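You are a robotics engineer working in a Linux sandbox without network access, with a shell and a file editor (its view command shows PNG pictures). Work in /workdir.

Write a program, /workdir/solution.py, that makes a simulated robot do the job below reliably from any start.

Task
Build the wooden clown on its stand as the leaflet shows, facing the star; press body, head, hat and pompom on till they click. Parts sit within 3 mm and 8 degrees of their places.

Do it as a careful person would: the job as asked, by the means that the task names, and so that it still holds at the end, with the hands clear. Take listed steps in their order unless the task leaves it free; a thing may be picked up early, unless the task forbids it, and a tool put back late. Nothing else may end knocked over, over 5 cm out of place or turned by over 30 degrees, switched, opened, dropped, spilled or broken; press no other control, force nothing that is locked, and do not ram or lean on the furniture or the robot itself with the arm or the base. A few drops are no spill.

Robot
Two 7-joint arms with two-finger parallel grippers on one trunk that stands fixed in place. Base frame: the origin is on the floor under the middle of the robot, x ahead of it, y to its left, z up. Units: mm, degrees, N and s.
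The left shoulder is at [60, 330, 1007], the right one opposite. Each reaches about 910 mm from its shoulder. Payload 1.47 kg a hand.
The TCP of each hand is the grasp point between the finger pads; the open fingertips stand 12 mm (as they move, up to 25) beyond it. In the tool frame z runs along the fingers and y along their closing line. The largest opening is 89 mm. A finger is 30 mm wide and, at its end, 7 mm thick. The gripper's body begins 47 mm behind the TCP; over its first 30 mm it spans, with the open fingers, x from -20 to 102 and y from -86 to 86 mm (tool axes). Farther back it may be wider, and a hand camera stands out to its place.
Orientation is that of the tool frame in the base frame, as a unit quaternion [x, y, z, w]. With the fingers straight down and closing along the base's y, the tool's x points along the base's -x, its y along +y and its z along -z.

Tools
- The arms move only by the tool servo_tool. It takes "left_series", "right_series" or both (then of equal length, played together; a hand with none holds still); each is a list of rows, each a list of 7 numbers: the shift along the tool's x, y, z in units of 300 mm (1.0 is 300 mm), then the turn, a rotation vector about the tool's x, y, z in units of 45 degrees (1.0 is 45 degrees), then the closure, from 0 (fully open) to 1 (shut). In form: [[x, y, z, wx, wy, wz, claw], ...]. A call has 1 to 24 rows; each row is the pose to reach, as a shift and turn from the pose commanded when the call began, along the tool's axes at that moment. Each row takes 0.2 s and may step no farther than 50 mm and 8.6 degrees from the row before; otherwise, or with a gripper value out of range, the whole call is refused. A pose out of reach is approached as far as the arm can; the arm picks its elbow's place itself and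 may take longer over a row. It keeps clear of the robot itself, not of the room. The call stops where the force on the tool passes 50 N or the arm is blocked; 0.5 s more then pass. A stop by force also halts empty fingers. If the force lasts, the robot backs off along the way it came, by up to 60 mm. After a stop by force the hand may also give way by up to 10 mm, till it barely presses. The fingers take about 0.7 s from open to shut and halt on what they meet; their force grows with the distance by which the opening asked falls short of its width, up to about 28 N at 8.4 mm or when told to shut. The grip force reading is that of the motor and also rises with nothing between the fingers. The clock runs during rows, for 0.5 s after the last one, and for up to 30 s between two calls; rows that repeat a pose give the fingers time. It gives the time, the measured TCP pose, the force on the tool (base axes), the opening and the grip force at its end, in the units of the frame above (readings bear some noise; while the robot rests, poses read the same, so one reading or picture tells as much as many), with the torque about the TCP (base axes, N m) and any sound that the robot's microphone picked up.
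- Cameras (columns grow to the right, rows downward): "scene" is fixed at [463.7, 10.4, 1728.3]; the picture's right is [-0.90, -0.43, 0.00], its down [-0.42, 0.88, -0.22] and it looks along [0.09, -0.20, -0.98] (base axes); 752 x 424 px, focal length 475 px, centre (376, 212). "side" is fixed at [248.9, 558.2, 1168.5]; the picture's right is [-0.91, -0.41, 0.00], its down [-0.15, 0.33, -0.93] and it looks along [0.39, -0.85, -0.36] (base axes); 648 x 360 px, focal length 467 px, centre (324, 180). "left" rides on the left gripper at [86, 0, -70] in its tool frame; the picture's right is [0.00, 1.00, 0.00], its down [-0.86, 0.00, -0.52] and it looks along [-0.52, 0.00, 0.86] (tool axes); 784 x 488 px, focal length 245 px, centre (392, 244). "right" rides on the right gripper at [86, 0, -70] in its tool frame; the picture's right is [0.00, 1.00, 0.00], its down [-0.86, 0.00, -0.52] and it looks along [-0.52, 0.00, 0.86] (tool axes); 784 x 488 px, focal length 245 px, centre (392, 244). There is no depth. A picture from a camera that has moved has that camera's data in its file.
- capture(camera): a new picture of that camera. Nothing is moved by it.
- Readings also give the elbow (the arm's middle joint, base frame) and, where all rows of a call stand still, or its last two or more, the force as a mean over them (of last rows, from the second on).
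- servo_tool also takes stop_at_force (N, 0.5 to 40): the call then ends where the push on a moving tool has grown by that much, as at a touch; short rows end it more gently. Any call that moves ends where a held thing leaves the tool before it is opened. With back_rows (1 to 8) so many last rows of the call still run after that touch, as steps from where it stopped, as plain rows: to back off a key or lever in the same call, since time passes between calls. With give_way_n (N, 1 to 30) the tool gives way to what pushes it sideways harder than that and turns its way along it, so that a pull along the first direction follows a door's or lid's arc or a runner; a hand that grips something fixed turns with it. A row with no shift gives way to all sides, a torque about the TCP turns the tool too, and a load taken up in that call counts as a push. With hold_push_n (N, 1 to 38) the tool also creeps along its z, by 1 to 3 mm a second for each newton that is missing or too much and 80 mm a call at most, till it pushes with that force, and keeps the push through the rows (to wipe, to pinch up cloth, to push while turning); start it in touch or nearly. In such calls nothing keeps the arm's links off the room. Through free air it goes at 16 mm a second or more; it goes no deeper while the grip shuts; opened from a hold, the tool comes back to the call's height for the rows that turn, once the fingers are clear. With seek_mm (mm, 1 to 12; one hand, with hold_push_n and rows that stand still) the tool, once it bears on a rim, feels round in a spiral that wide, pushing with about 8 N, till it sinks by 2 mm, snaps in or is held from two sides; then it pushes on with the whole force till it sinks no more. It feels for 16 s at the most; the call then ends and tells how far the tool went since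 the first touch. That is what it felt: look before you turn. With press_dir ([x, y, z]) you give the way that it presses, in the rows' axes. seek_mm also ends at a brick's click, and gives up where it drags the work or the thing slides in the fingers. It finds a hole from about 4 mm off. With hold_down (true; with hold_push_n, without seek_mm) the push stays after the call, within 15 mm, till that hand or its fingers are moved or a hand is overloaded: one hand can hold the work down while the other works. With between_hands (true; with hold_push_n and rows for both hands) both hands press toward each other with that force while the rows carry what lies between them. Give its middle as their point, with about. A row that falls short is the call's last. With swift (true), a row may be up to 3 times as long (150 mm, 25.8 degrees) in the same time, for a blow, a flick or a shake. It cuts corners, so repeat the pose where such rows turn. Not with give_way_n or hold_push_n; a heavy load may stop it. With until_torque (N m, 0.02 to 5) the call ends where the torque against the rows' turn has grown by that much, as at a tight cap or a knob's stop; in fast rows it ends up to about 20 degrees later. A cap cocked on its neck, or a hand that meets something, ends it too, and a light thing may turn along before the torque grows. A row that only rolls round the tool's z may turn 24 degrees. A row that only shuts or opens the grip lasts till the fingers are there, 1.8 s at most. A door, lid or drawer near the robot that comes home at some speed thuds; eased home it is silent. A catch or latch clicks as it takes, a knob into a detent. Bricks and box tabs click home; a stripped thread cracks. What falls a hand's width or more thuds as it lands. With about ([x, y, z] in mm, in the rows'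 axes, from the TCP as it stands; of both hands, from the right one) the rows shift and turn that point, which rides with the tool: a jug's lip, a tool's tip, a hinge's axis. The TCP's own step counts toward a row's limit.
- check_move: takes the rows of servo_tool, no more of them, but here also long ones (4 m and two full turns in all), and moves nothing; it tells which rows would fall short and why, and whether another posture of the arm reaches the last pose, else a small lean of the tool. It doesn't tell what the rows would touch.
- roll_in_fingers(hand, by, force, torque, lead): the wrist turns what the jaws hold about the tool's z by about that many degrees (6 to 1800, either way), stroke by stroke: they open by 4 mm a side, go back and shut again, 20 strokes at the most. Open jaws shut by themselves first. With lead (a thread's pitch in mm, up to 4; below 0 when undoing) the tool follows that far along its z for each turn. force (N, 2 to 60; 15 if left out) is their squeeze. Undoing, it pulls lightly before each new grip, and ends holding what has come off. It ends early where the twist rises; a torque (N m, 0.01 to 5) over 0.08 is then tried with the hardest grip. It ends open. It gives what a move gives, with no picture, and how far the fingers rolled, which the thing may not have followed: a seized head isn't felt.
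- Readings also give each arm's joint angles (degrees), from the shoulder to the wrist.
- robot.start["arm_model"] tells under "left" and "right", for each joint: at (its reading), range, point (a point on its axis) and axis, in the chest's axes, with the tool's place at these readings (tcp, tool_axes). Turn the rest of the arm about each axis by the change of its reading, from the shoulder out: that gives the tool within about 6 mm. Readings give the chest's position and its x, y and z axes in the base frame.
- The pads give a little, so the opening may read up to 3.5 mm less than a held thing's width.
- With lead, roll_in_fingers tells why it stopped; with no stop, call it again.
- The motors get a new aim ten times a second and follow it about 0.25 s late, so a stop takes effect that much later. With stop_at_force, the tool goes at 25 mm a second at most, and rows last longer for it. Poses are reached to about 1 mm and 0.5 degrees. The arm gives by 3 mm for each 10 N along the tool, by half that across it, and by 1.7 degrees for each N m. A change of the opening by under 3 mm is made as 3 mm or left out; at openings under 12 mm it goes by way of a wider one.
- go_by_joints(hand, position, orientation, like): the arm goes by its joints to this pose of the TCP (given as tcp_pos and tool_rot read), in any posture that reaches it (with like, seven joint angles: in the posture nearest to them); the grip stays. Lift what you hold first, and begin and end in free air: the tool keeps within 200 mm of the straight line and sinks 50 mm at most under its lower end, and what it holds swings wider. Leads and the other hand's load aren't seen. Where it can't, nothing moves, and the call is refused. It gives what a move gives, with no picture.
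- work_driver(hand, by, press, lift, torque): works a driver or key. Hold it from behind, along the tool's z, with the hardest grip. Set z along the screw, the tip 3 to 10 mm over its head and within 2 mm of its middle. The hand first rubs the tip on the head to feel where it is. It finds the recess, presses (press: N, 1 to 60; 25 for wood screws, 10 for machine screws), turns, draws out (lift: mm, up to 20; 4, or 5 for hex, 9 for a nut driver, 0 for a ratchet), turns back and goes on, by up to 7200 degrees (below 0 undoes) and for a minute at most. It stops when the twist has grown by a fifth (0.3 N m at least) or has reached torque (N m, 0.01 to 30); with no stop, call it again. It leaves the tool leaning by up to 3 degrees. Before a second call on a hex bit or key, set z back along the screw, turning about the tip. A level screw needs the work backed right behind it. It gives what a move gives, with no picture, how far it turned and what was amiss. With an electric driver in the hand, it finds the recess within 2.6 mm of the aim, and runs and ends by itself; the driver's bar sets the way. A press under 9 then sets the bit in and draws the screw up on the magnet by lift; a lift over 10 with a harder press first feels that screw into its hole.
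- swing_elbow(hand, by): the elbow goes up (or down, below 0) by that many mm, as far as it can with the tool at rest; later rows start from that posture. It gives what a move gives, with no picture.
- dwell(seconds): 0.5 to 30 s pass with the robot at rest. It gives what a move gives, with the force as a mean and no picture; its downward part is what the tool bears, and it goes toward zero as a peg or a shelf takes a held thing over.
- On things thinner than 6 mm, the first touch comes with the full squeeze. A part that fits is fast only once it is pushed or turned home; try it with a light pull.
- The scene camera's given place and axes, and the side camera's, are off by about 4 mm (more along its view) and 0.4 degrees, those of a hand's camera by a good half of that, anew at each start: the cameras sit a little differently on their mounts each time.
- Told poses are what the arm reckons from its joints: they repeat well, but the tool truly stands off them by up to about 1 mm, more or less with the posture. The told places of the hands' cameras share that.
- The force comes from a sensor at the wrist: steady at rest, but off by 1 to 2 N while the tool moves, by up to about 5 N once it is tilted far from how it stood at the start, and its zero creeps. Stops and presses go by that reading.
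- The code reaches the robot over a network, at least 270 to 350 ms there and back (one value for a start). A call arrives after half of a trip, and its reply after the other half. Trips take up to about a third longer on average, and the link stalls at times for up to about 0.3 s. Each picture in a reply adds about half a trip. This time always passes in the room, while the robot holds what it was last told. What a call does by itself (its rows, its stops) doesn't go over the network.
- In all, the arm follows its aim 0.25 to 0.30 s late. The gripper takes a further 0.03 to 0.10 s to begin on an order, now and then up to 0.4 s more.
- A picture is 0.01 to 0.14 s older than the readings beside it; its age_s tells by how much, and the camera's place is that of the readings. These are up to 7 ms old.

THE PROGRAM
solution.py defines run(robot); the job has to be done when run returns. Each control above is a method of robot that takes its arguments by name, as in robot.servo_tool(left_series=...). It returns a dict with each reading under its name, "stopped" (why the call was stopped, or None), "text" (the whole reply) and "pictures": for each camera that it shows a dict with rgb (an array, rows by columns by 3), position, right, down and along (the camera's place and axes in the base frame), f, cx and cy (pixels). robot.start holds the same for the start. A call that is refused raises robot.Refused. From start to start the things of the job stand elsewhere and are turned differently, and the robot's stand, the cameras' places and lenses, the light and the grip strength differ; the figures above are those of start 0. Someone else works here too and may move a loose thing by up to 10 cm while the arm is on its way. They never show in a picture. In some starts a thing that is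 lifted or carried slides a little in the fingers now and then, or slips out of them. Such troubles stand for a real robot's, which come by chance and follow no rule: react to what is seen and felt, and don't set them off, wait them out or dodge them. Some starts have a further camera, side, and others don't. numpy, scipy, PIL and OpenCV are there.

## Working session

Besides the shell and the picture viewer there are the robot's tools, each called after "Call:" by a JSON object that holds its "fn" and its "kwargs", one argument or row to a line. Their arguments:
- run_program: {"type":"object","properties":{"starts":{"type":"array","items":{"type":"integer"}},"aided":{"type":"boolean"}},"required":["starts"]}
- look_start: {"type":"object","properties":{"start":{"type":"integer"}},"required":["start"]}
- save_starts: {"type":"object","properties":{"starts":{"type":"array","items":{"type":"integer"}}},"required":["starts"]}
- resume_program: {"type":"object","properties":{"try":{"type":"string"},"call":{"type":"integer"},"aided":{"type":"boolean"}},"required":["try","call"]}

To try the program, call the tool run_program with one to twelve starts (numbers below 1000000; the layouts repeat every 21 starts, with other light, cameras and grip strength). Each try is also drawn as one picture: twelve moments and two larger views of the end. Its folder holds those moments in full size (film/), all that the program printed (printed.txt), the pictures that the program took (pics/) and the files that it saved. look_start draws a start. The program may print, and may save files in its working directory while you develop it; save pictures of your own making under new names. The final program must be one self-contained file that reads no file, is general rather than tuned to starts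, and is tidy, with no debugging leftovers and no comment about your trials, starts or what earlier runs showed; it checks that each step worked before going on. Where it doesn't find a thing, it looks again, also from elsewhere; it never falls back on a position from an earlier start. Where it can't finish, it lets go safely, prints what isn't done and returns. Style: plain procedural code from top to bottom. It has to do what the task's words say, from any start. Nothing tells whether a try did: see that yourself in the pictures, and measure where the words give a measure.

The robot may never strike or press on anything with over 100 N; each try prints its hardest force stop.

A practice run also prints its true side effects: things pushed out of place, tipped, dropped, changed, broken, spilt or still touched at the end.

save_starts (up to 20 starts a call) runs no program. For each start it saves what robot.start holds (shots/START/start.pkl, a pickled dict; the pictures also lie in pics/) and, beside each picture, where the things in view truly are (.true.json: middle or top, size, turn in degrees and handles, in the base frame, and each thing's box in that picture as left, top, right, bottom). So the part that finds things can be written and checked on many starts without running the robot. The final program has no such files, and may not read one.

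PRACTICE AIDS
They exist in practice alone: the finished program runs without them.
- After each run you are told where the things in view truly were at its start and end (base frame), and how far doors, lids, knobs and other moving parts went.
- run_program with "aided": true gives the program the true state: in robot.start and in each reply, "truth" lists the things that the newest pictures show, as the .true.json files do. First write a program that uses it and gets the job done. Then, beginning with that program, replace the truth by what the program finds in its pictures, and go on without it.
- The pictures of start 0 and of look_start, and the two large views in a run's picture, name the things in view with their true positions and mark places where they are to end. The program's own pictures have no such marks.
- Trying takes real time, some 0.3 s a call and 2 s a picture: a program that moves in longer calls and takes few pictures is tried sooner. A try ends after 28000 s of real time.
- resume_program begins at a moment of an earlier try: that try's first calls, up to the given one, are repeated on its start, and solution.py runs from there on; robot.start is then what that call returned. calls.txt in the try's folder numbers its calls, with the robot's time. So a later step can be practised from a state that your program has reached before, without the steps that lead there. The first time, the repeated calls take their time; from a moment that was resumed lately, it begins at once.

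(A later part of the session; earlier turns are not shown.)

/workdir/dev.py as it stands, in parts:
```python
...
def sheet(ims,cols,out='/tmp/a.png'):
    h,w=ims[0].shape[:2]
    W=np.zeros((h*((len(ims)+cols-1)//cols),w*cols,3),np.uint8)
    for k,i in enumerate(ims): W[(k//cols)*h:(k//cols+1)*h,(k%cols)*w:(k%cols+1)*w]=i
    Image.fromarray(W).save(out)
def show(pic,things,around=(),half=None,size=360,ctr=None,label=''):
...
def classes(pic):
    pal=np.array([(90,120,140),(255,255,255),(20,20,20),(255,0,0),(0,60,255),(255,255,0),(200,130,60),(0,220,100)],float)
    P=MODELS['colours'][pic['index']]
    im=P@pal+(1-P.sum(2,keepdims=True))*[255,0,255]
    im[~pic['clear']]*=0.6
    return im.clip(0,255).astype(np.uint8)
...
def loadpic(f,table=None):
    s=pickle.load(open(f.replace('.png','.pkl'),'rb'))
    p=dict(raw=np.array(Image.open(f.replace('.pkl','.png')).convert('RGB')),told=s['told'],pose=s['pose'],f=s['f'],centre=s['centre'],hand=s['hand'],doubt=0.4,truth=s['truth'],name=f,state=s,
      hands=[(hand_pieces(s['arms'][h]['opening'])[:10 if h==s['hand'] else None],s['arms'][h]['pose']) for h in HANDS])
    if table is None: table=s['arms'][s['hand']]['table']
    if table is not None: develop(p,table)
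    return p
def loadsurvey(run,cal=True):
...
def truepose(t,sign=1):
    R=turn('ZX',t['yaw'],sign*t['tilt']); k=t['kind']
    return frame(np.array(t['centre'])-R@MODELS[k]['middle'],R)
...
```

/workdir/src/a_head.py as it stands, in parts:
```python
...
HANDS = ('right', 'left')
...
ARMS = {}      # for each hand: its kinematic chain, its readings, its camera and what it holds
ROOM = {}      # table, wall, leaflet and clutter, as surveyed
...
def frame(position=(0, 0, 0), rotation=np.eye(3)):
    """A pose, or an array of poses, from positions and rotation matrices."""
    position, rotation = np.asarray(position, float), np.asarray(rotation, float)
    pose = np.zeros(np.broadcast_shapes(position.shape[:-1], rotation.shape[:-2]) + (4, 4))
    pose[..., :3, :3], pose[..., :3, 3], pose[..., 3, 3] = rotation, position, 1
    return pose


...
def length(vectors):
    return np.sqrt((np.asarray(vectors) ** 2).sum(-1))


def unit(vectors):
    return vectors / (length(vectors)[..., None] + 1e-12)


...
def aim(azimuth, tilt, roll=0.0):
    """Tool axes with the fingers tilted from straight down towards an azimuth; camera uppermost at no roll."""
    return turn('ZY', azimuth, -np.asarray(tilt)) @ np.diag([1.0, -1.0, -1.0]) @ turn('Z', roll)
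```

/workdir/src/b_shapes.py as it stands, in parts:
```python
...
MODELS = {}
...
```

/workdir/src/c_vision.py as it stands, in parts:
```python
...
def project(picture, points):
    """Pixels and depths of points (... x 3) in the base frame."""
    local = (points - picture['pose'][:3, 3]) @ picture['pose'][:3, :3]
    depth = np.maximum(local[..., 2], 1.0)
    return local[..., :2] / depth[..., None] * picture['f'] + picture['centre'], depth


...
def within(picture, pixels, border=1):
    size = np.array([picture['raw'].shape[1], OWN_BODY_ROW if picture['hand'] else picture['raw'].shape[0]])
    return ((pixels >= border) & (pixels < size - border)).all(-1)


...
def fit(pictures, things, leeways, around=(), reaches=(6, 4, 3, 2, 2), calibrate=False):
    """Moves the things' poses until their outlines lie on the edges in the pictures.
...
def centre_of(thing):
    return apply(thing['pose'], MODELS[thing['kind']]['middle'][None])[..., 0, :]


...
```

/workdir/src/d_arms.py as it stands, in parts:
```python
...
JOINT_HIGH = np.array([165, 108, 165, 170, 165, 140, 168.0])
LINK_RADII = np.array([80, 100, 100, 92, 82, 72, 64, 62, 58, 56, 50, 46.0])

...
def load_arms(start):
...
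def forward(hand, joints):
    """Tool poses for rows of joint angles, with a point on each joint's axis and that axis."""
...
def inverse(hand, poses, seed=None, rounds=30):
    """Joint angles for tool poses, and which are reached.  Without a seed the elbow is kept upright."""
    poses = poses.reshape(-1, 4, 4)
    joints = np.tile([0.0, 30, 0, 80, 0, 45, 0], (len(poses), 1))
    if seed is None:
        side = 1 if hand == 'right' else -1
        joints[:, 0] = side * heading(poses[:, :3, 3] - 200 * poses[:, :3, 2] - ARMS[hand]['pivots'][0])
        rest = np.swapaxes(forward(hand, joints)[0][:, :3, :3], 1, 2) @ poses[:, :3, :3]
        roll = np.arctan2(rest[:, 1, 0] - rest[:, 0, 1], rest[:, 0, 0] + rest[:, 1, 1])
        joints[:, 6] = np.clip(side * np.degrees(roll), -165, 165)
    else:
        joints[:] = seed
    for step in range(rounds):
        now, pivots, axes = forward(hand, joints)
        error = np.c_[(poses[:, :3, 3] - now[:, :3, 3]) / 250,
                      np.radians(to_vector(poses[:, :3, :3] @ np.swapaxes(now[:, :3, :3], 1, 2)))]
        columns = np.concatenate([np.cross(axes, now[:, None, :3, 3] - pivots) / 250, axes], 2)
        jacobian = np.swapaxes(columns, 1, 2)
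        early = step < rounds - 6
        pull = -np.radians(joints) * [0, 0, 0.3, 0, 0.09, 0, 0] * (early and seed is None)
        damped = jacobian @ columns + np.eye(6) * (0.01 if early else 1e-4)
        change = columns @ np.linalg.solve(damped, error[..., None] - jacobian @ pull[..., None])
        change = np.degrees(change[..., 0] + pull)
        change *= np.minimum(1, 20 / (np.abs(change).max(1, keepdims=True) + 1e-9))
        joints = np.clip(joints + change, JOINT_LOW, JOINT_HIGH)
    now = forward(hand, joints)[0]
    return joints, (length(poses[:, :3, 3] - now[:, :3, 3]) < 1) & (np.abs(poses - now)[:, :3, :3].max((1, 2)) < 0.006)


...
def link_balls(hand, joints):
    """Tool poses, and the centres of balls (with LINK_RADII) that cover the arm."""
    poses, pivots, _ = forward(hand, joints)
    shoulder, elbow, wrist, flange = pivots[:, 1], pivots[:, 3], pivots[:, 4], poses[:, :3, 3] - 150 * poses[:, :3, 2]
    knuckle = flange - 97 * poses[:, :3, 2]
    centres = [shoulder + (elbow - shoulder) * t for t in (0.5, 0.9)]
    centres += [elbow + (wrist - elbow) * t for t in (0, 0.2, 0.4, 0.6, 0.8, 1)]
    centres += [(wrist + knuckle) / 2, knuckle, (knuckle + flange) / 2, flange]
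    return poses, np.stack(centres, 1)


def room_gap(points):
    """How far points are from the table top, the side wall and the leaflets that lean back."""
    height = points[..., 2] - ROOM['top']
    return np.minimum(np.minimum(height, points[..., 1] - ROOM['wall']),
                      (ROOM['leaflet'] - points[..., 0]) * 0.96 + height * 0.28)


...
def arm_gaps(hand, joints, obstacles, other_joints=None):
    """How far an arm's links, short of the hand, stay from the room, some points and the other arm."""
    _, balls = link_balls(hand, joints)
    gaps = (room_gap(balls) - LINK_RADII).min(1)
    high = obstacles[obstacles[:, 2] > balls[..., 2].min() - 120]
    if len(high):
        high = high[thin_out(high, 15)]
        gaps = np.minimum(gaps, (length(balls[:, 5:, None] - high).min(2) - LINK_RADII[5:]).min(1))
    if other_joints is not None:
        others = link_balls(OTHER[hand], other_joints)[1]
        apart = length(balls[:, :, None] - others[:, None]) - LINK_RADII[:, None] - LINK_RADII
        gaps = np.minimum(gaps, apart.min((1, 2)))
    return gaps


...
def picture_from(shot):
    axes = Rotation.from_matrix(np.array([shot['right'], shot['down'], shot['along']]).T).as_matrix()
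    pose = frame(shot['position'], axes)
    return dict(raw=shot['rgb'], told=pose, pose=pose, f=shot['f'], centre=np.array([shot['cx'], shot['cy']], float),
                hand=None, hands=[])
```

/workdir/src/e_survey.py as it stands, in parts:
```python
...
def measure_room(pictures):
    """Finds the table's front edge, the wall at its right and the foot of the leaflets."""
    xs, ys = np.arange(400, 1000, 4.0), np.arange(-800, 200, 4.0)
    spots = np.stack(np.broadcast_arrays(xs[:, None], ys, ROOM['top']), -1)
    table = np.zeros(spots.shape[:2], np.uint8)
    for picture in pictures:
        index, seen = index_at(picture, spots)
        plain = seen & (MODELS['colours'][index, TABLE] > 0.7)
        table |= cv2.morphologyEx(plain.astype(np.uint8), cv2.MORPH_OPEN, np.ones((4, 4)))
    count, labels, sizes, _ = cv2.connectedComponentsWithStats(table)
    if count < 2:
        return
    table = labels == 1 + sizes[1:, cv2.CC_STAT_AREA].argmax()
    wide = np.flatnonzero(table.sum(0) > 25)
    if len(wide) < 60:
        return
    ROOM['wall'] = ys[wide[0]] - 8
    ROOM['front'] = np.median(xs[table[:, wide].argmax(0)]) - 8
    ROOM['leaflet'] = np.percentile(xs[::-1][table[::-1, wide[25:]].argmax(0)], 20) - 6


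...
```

View /tmp/a.png

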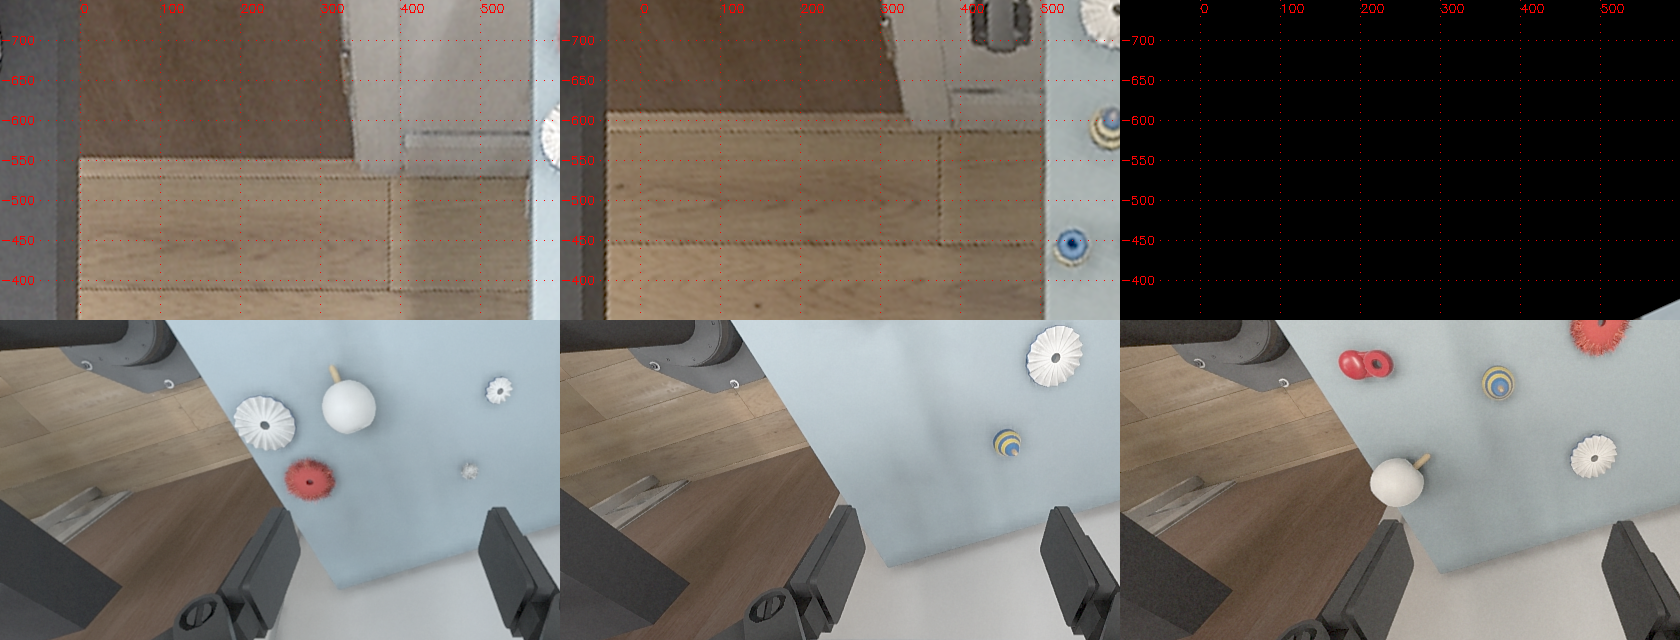

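```bash
cd /workdir; cat > /tmp/t4.py <<'EOF'
exec(open('/workdir/dev.py').read())
ims=[]
for n in range(20):
    st=pickle.load(open(f'shots/{n}/start.pkl','rb')); load_arms(st)
    for cam in ('scene','side'):
        if cam not in st['pictures']: continue
        p=picture_from(st['pictures'][cam]); im=p['raw'].copy(); cnt=0
        for h in HANDS:
            B=link_balls(h,ARMS[h]['joints'])[1][0]
            uv,d=project(p,B)
            for i,(q,z,r) in enumerate(zip(uv,d,LINK_RADII)):
                if z>r*1.2:
                    ax=unit(B[i]-p['pose'][:3,3]); e1=unit(np.cross(ax,[0.3,0.2,1])); e2=np.cross(ax,e1); D=length(B[i]-p['pose'][:3,3])
                    a=np.linspace(0,6.283,40)[:,None]; ring=B[i]-ax*r*r/D+r*np.sqrt(1-r*r/D/D)*(np.cos(a)*e1+np.sin(a)*e2)
                    cv2.polylines(im,[project(p,ring)[0].astype(np.int32)],True,(255,0,0) if h=='right' else (0,160,0),1)
                    cnt+=within(p,q)*(i in (1,2,3,4,5))
        ims.append((cnt,n,cam,cv2.resize(im,(640,360))))
ims.sort(key=lambda x:-x[0]); print([x[:3] for x in ims[:6]])
sheet([x[3] for x in ims[:6]],3)
EOF
python3 /tmp/t4.py
```

```text
[(np.int64(7), 18, 'side'), (np.int64(5), 17, 'side'), (np.int64(4), 13, 'side'), (np.int64(3), 6, 'side'), (np.int64(3), 13, 'scene'), (np.int64(2), 3, 'scene')]
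```

View /tmp/a.png

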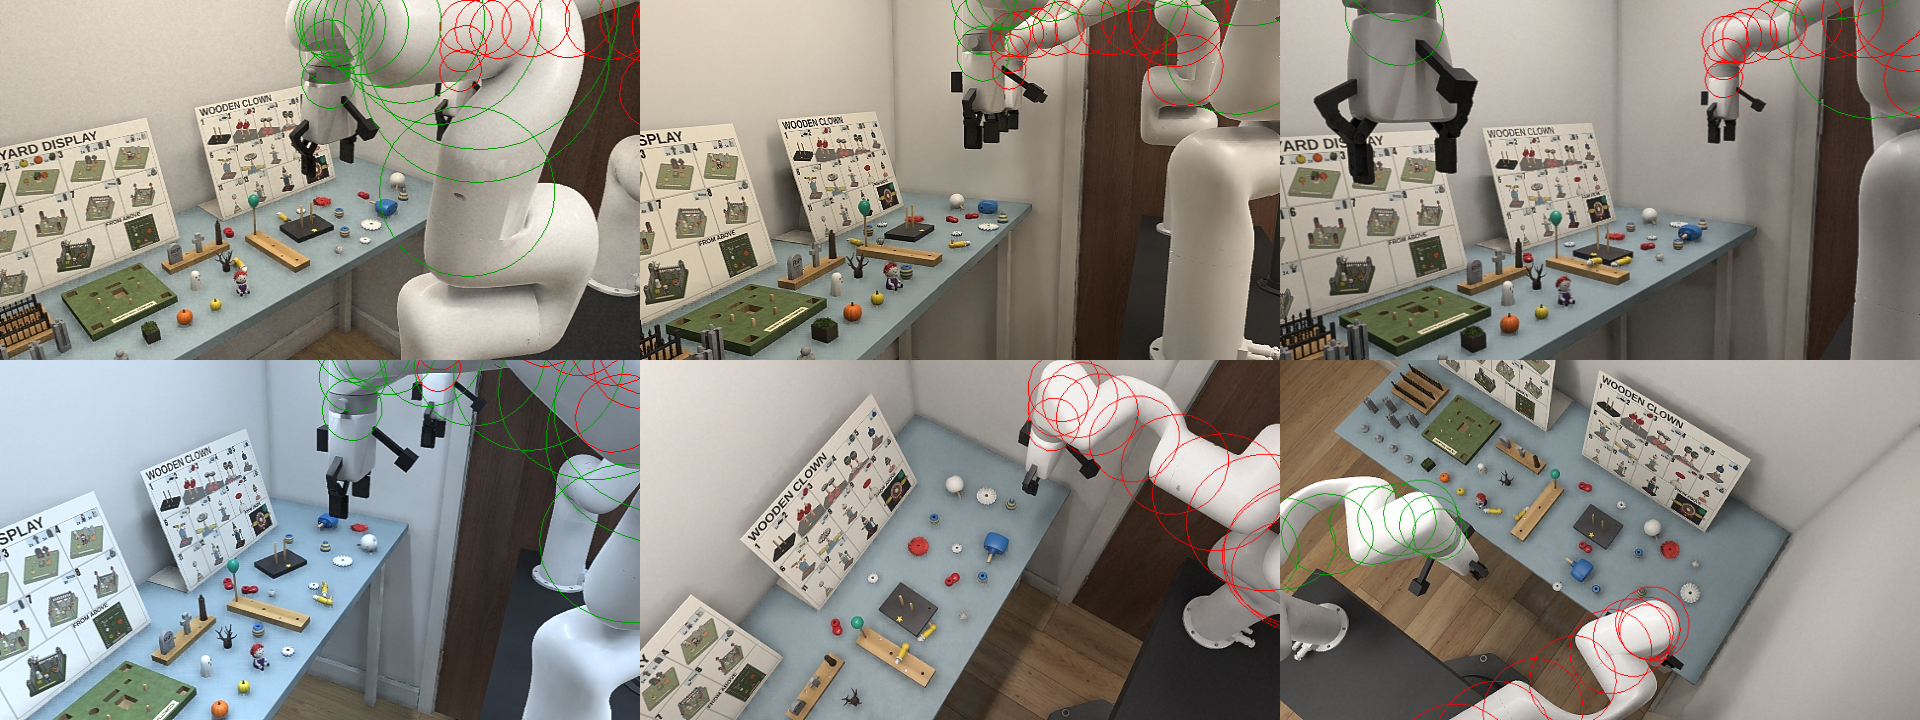

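```bash
cd /workdir; cat > /tmp/t4.py <<'EOF'
exec(open('/workdir/dev.py').read())
ims=[]
def circ(im,p,c,r,col):
    if project(p,c)[1]<r*1.2: return
    ax=unit(c-p['pose'][:3,3]); e1=unit(np.cross(ax,[0.3,0.2,1])); e2=np.cross(ax,e1); D=length(c-p['pose'][:3,3])
    a=np.linspace(0,6.283,40)[:,None]; ring=c-ax*r*r/D+r*np.sqrt(1-r*r/D/D)*(np.cos(a)*e1+np.sin(a)*e2)
    cv2.polylines(im,[project(p,ring)[0].astype(np.int32)],True,col,1)
def seg(im,p,a,b,col):
    if min(project(p,a)[1],project(p,b)[1])>30: cv2.line(im,*[tuple(project(p,x)[0].astype(int)) for x in (a,b)],col,2)
for n,cam in ((18,'side'),(17,'side'),(13,'scene'),(3,'scene'),(0,'scene'),(7,'scene')):
    st=pickle.load(open(f'shots/{n}/start.pkl','rb')); load_arms(st)
    p=picture_from(st['pictures'][cam]); im=p['raw'].copy()
    for h in HANDS:
        T,pv,ax=(x[0] for x in forward(h,ARMS[h]['joints']))
        if n in (13,3): print(n,h,ARMS[h]['joints'],'ax4',ax[3],'ax5',ax[4],'ax6',ax[5], 'ax3',ax[2],'ax2',ax[1])
        e,w=pv[3],pv[4]; f=ax[4]*np.sign(ax[4]@(w-e)); u=ax[2]*np.sign(ax[2]@(e-pv[1]))
        for a,b,c in ((e,e+100*ax[3],(255,0,0)),(w,w+100*ax[5],(255,0,0)),(pv[1],pv[1]+100*ax[1],(255,0,0)),(w,w-342.5*f,(0,0,255)),(e,w-342.5*f,(0,0,255)),(pv[1],pv[1]+293*u,(0,0,255)),(e,pv[1]+293*u,(0,0,255)),(w,T[:3,3]-247*T[:3,2],(0,160,0)),(T[:3,3]-150*T[:3,2],T[:3,3]-247*T[:3,2],(0,160,0))): seg(im,p,a,b,c)
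    ims.append(cv2.resize(im,(640,360)))
sheet(ims,3)
EOF
python3 /tmp/t4.py
```

```text
13 right [-98.6 -25.8  86.9 109.1  26.8  74.2 160. ] ax4 [ 0.19  0.88 -0.43] ax5 [ 0.9  -0.33 -0.27] ax6 [ 0.34  0.94 -0.  ] ax3 [0.07 0.43 0.9 ] ax2 [ 0.99 -0.15  0.  ]
13 left [ -1.9   8.6 -30.9  99.7   4.6  72.9 146.1] ax4 [-0.54  0.84  0.08] ax5 [-0.79 -0.53  0.29] ax6 [-0.56  0.83  0.  ] ax3 [-0.15 -0.   -0.99] ax2 [-0.03  1.    0.  ]
3 right [-64.3 -23.8  49.5 120.2  18.4  76.5 158.2] ax4 [ 0.28  0.91 -0.31] ax5 [ 0.9  -0.36 -0.23] ax6 [0.37 0.93 0.  ] ax3 [-0.18  0.36  0.91] ax2 [0.9  0.43 0.  ]
3 left [  32.4   -6.5    9.3  109.9    1.1   76.4 -138.6] ax4 [0.66 0.75 0.02] ax5 [-0.73  0.64  0.23] ax6 [ 0.66  0.75 -0.  ] ax3 [ 0.1  -0.06 -0.99] ax2 [0.54 0.84 0.  ]
```

View /tmp/a.png

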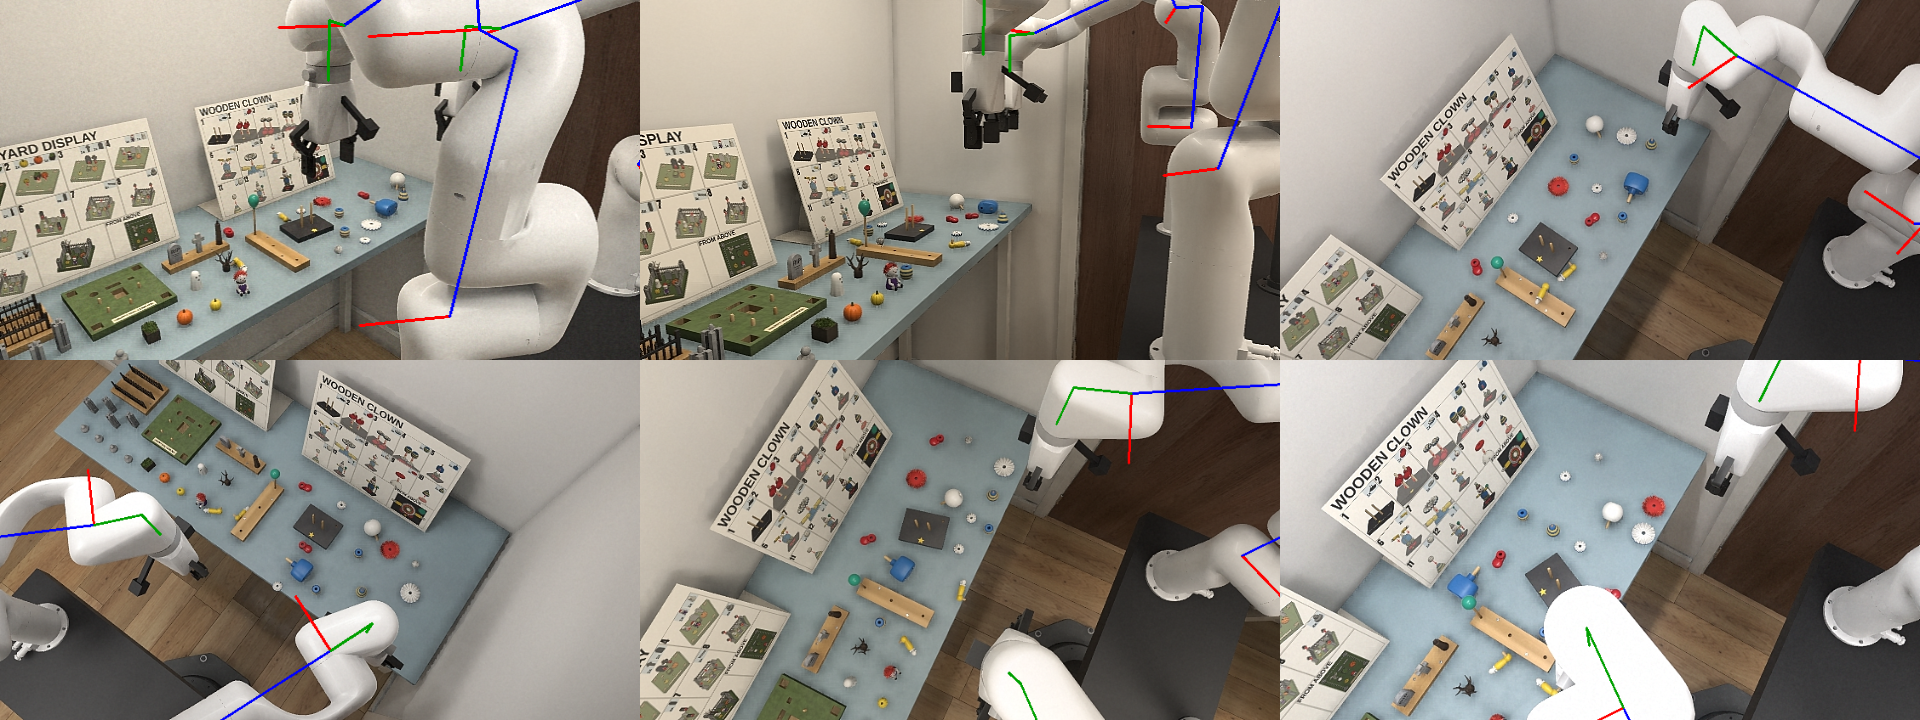

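```bash
cd /workdir; python3 - <<'EOF'
s=open('src/d_arms.py').read()
s=s.replace("LINK_RADII = np.array([80, 100, 100, 92, 82, 72, 64, 62, 58, 56, 50, 46.0])","LINK_RADII = np.array([65, 65, 68, 62, 62, 58, 52, 46, 42, 48, 56, 54, 56, 48, 46.0])")
a=s.index("    poses, pivots, _ = forward(hand, joints)\n    shoulder"); b=s.index("def room_gap")
s=s[:a]+'''    poses, pivots, axes = forward(hand, joints)
    side = 1 if hand == 'left' else -1
    shoulder, elbow, wrist = pivots[:, 1], pivots[:, 3], pivots[:, 4]
    upper, fore, elbow_out, wrist_out = (side * axes[:, i] * sign for i, sign in ((2, -1), (4, -1), (3, 1), (5, 1)))
    flange, knuckle = (poses[:, :3, 3] - back * poses[:, :3, 2] for back in (150, 250))
    return poses, np.stack([
        shoulder + 130 * upper, shoulder + 215 * upper, elbow - 20 * elbow_out, elbow + 72 * elbow_out,
        wrist - 310 * fore + 55 * elbow_out, wrist - 245 * fore + 20 * elbow_out, wrist - 180 * fore,
        wrist - 120 * fore + 55 * wrist_out, wrist - 60 * fore + 80 * wrist_out, wrist + 70 * wrist_out,
        wrist - 15 * wrist_out, (wrist + knuckle) / 2, knuckle, (knuckle + flange) / 2, flange], 1)


'''+s[b:]
open('src/d_arms.py','w').write(s)
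s=open('/tmp/t4.py').read()
a=s.index("        T,pv,ax"); b=s.index("    ims.append")
s=s[:a]+"        for c,r in zip(link_balls(h,ARMS[h]['joints'])[1][0],LINK_RADII): circ(im,p,c,r,(255,0,0) if h=='right' else (0,160,0))\n"+s[b:]
s+='''
load_arms(pickle.load(open('shots/7/start.pkl','rb')))
q=np.array([[-25.7, 35.8, 21.2, 112.1, -19.0, -8.5, -146.8],[-31,31,27,113,-11,-3,-155],[4,35,-8,109,-14,1,-121]])
P,B=link_balls('right',q); print((B[:,:,1]-LINK_RADII).round()); print(B[:,3:5].round())
'''
open('/tmp/t4.py','w').write(s)
EOF
python3 /tmp/t4.py
```

```text
[[-428. -450. -453. -536. -535. -491. -460. -502. -518. -508. -432. -442. -441. -428. -421.]
 [-429. -452. -457. -539. -539. -495. -463. -505. -520. -510. -434. -449. -454. -441. -434.]
 [-390. -386. -371. -456. -441. -409. -389. -441. -467. -468. -394. -397. -390. -386. -389.]]
[[[ 248. -474. 1201.]
  [ 332. -473. 1220.]]

 [[ 227. -477. 1217.]
  [ 309. -477. 1244.]]

 [[ 268. -394. 1223.]
  [ 350. -379. 1241.]]]
```

View /tmp/a.png

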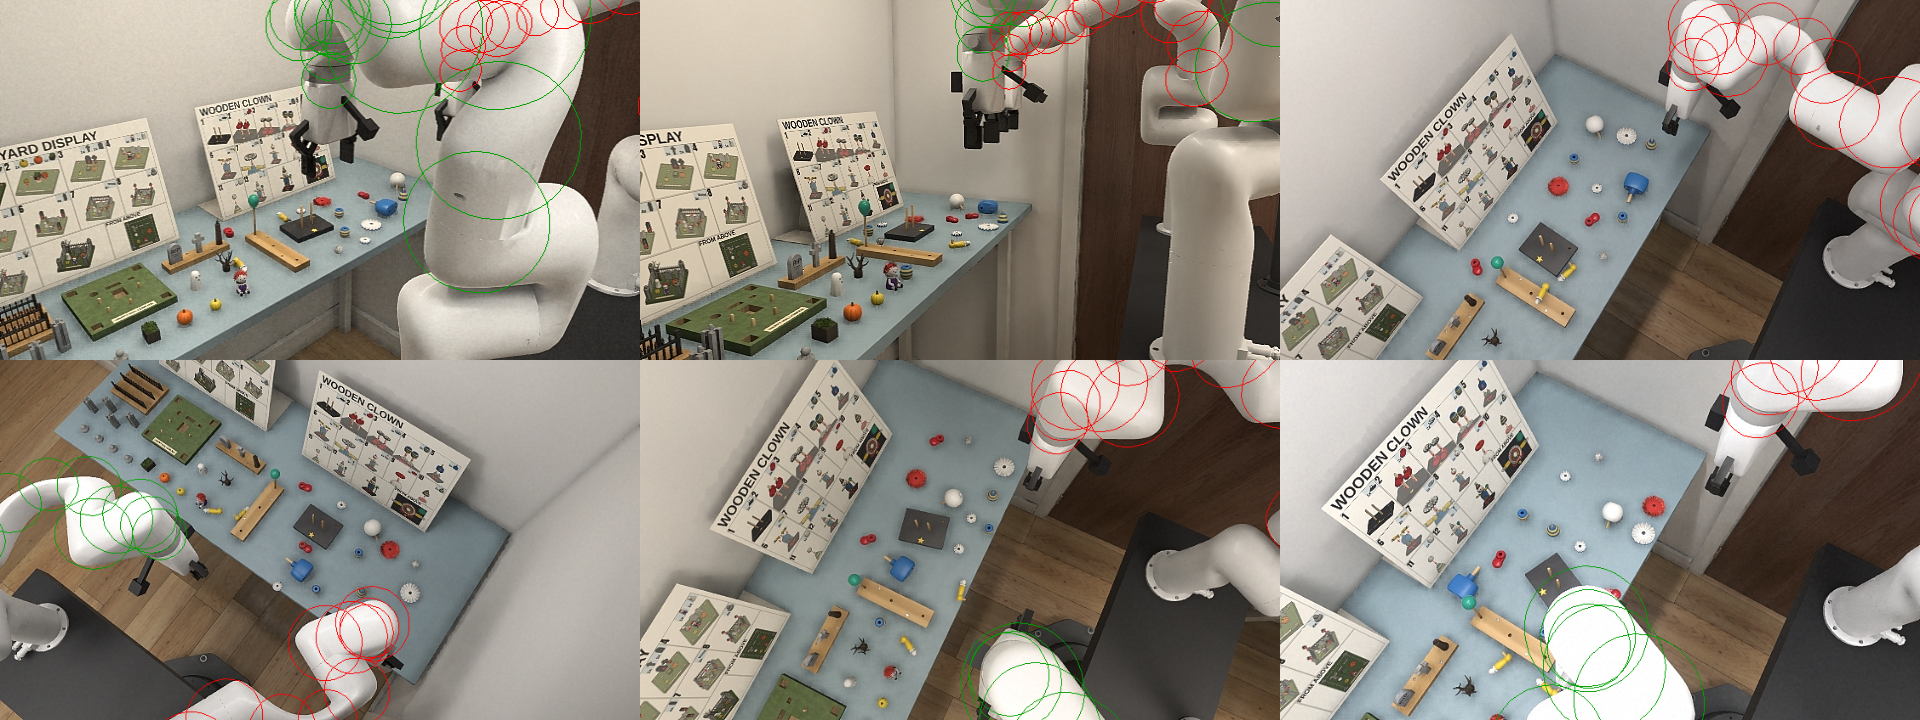

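```bash
cd /workdir; python3 - <<'EOF'
s=open('src/d_arms.py').read()
s=s.replace("""(early and seed is None)
""","""(early and seed is None)
        if early and hand == 'right':
            forearm = pivots[:, 3] + 40 * axes[:, 4] - 72 * axes[:, 3]
            inward = np.cross(axes[:, :3], forearm[:, None] - pivots[:, :3])[..., 1]
            pull[:, :3] += inward * np.maximum(0, ROOM['wall'] + 135 - forearm[:, 1:2]) / 50000
""")
s=s.replace('Without a seed the elbow is kept upright."""','The elbow is kept upright and off the wall."""')
s=s.replace("length(balls[:, 5:, None] - high).min(2) - LINK_RADII[5:]","length(balls[:, 6:, None] - high).min(2) - LINK_RADII[6:]")
open('src/d_arms.py','w').write(s)
s=open('src/e_survey.py').read()
s=s.replace("ROOM['wall'] = ys[wide[0]] - 8","ROOM['wall'] = ys[wide[0]] - 2")
open('src/e_survey.py','w').write(s)
EOF
cat >> dev.py <<'EOF'
def loadclose(run):
    """survey + close pictures, things from truth; returns list of scenes (pictures, thing, around)"""
    ps,tr=loadsurvey(run)
    things=[dict(kind=t['kind'],pose=truepose(t),truth=t) for t in tr]
    for f in sorted(glob.glob(f'/workdir/runs/{run}/p0*.png'))[12:]:
        p=loadpic(f); p['pose']=p['told']@ARMS[p['hand']]['mount']; ps.append(p)
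    for t in things:
        t['pics']=[p for p in ps if any(x['name']==t['truth']['name'] and x['centre']==t['truth']['centre'] for x in p['truth']) and within(p,project(p,centre_of(t))[0],10) and project(p,centre_of(t))[1]<230]
        t['pics'].sort(key=lambda p:(p['state']['tag']!=t['kind'],project(p,centre_of(t))[1]))
    return ps,things
EOF
cat > /tmp/t5.py <<'EOF'
exec(open('/workdir/dev.py').read())
ps,things=loadclose(sys.argv[1])
ims=[]; S=int(sys.argv[3]); C=1900//S
for kind in sys.argv[2].split(','):
    t=max([t for t in things if t['kind']==kind],key=lambda t:sum(p['state']['tag']==kind for p in t['pics']))
    around=[o for o in things if o is not t]
    best=None
    for sg in ((1,-1) if t['truth']['tilt'] else (1,)):
        th=dict(kind=kind,pose=truepose(t['truth'],sg))
        fit(t['pics'][:10],[th],[(np.eye(3),(2,2,1),(3,3,3)) if t['truth']['tilt'] else (np.eye(3),(2,2,.1),(.1,.1,3))],around)
        if best is None or th['support']>best['support']: best=th
    print(kind,'%.2f'%best['support'],centre_of(best)-t['truth']['centre'],len(t['pics']))
    L=[show(p,[best],around,size=S,half=MODELS[kind]['radius']*1.05+2) for p in t['pics'][:C]]
    ims+=L+[L[0]*0]*(C-len(L))
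sheet(ims,C)
EOF
python3 /tmp/t5.py 009_start0 shoe,frill,bead,hat,pompom 270
python3 - <<'EOF'
exec(open('/workdir/dev.py').read())
load_arms(pickle.load(open('shots/7/start.pkl','rb'))); ROOM.update(wall=-484,leaflet=845)
T=frame([[740,-380,800],[600,-380,770],[520,-380,770],[700,-200,770]],aim(np.array([-10,-20,-20,10]),45))
q,ok=inverse('right',T); print(q.round(),ok,(link_balls('right',q)[1][...,1]-LINK_RADII+484).round())
EOF
```

```text
shoe 0.79 [ 0.72 -0.9  -0.34] 13
frill 0.61 [ 0.16 -0.45 -0.24] 25
bead 0.85 [ 0.76 -1.55 -0.07] 20
hat 0.54 [ 0.18 -0.63  0.11] 19
pompom 0.19 [ 0.06 -0.58 -0.08] 13
[[  7.  42. -10. 112.   4. -18.   7.]
 [ 16.  34. -11. 139.  23. -36.   5.]
 [ 15.  29. -10. 155.  20. -47.   8.]
 [ 14.  43.  -2. 118.   2. -25.   0.]] [ True  True  True  True] [[ 99. 106. 123.  38.  54.  85. 103.  48.  20.  17.  93.  80.  79.  81.  76.]
 [109. 122. 152.  67.  90. 123. 142.  89.  64.  61. 135. 116. 108. 104.  94.]
 [106. 117. 147.  62.  84. 116. 136.  84.  58.  56. 130. 114. 108. 104.  94.]
 [110. 123. 160.  76. 111. 153. 182. 137. 120. 127. 203. 195. 197. 211. 220.]]
```

View /tmp/a.png

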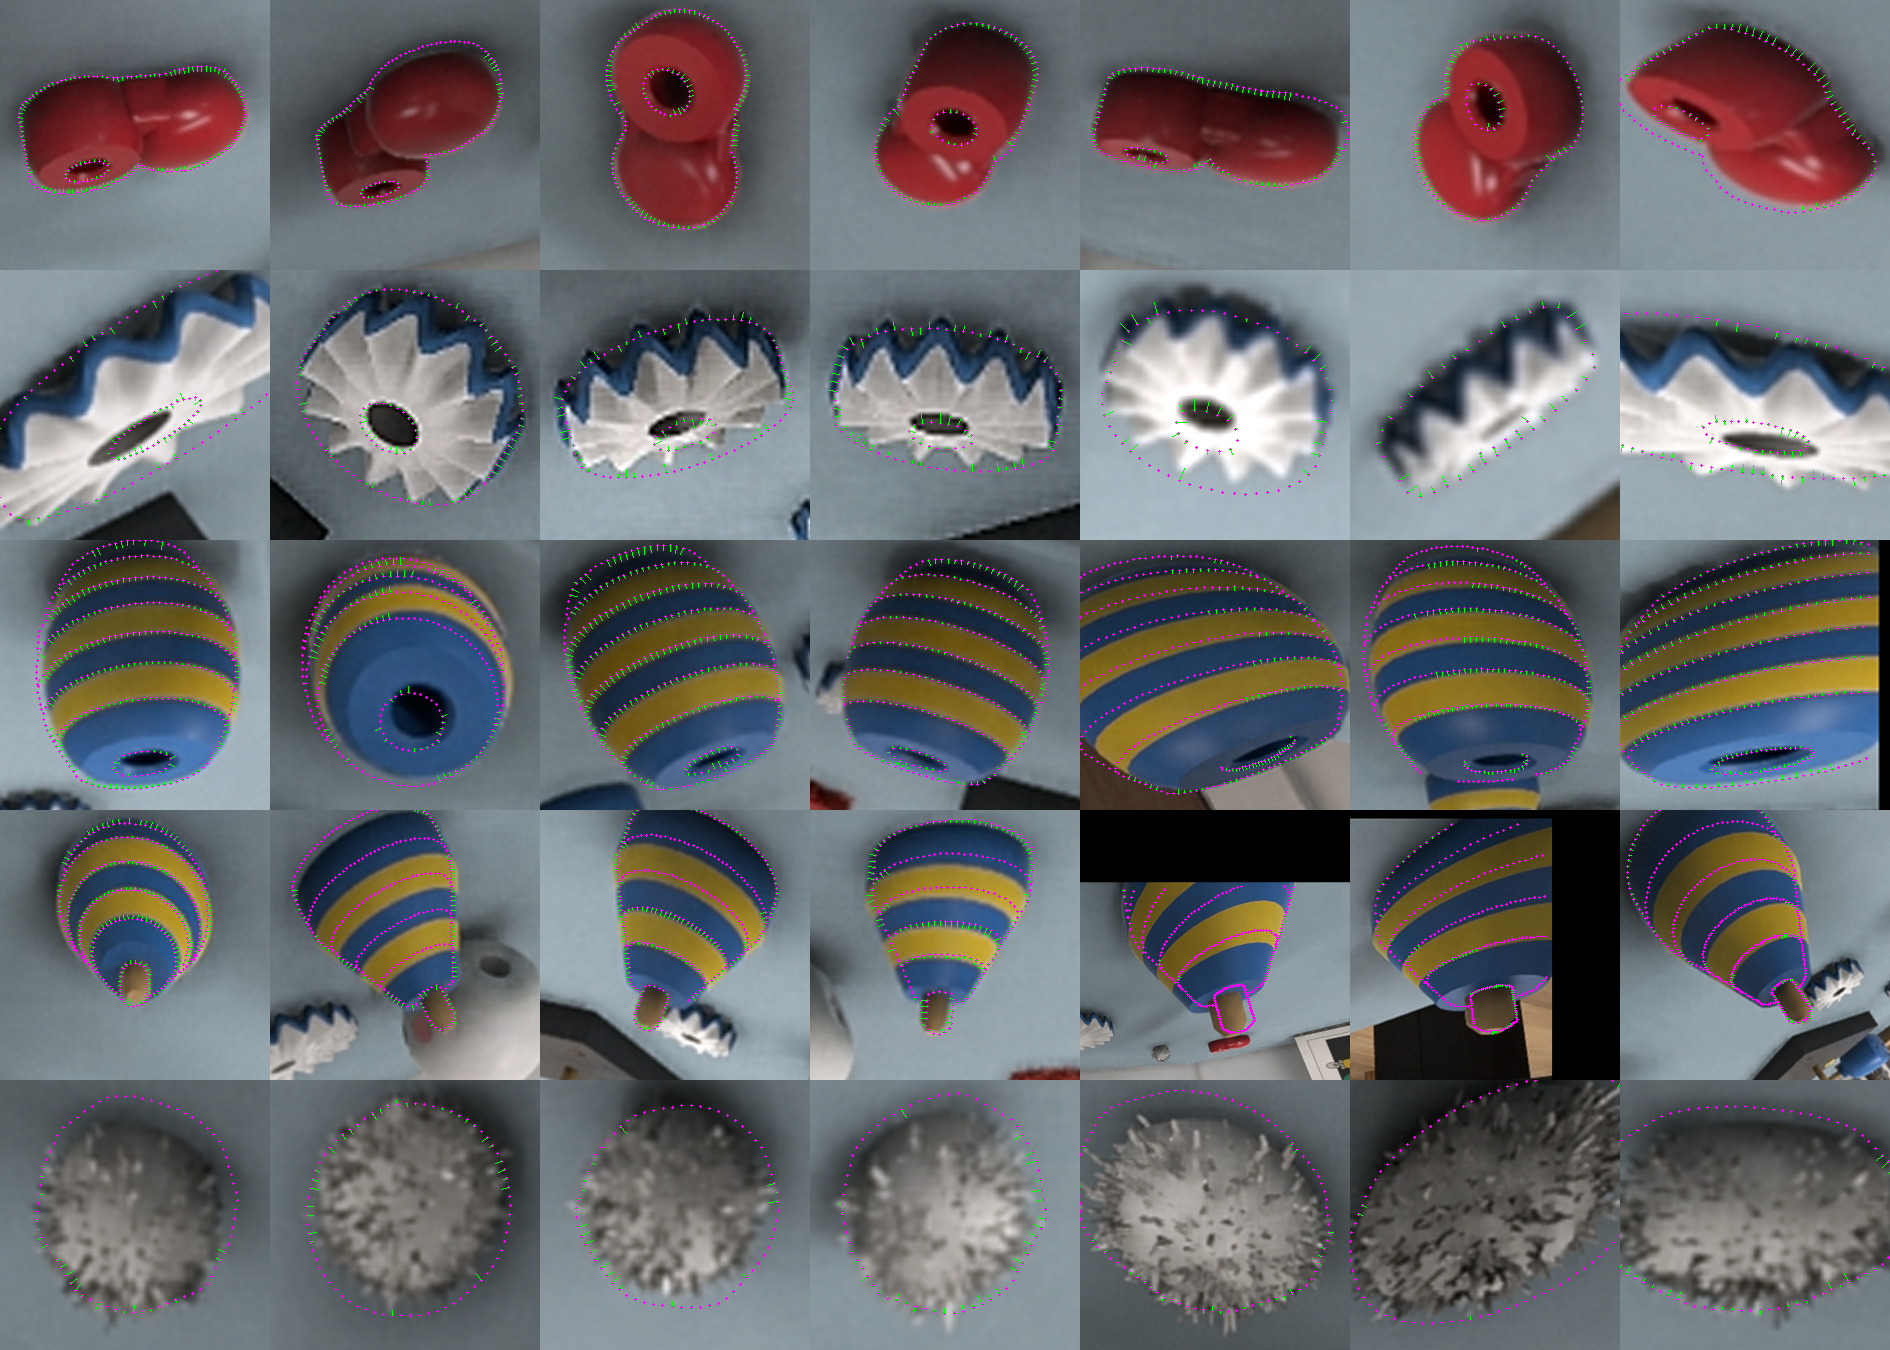

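```bash
cd /workdir; python3 /tmp/t5.py 009_start0 body,head,arm,stand,balloon 270; cp /tmp/a.png /tmp/b.png; cat > /tmp/t6.py <<'EOF'
exec(open('/workdir/dev.py').read())
ims=[]
for run in ('009_start0','009_start7'):
  ps,things=loadclose(run)
  for kind in ('pompom','hair','ruff','frill'):
    t=max([t for t in things if t['kind']==kind],key=lambda t:sum(p['state']['tag']==kind for p in t['pics']))
    for p in t['pics'][1:4]:
        ims.append(show(p,[t],size=158,half=MODELS[kind]['radius']*1.2+2))
        q=dict(p,rgb=classes(p)/[1.05,1.15,1.2]); ims.append(show(q,[],ctr=centre_of(t),size=158,half=MODELS[kind]['radius']*1.2+2))
sheet(ims,12)
EOF
python3 /tmp/t6.py
```

```text
body 0.59 [ 1.24 -0.82 -2.45] 21
head 0.75 [-0.   -3.08 -0.07] 6
arm 0.60 [ 1.66 -0.74 -0.01] 15
stand 0.81 [ 0.72 -0.41 -0.33] 37
balloon 0.72 [ 0.5  -0.63 -0.29] 22
```

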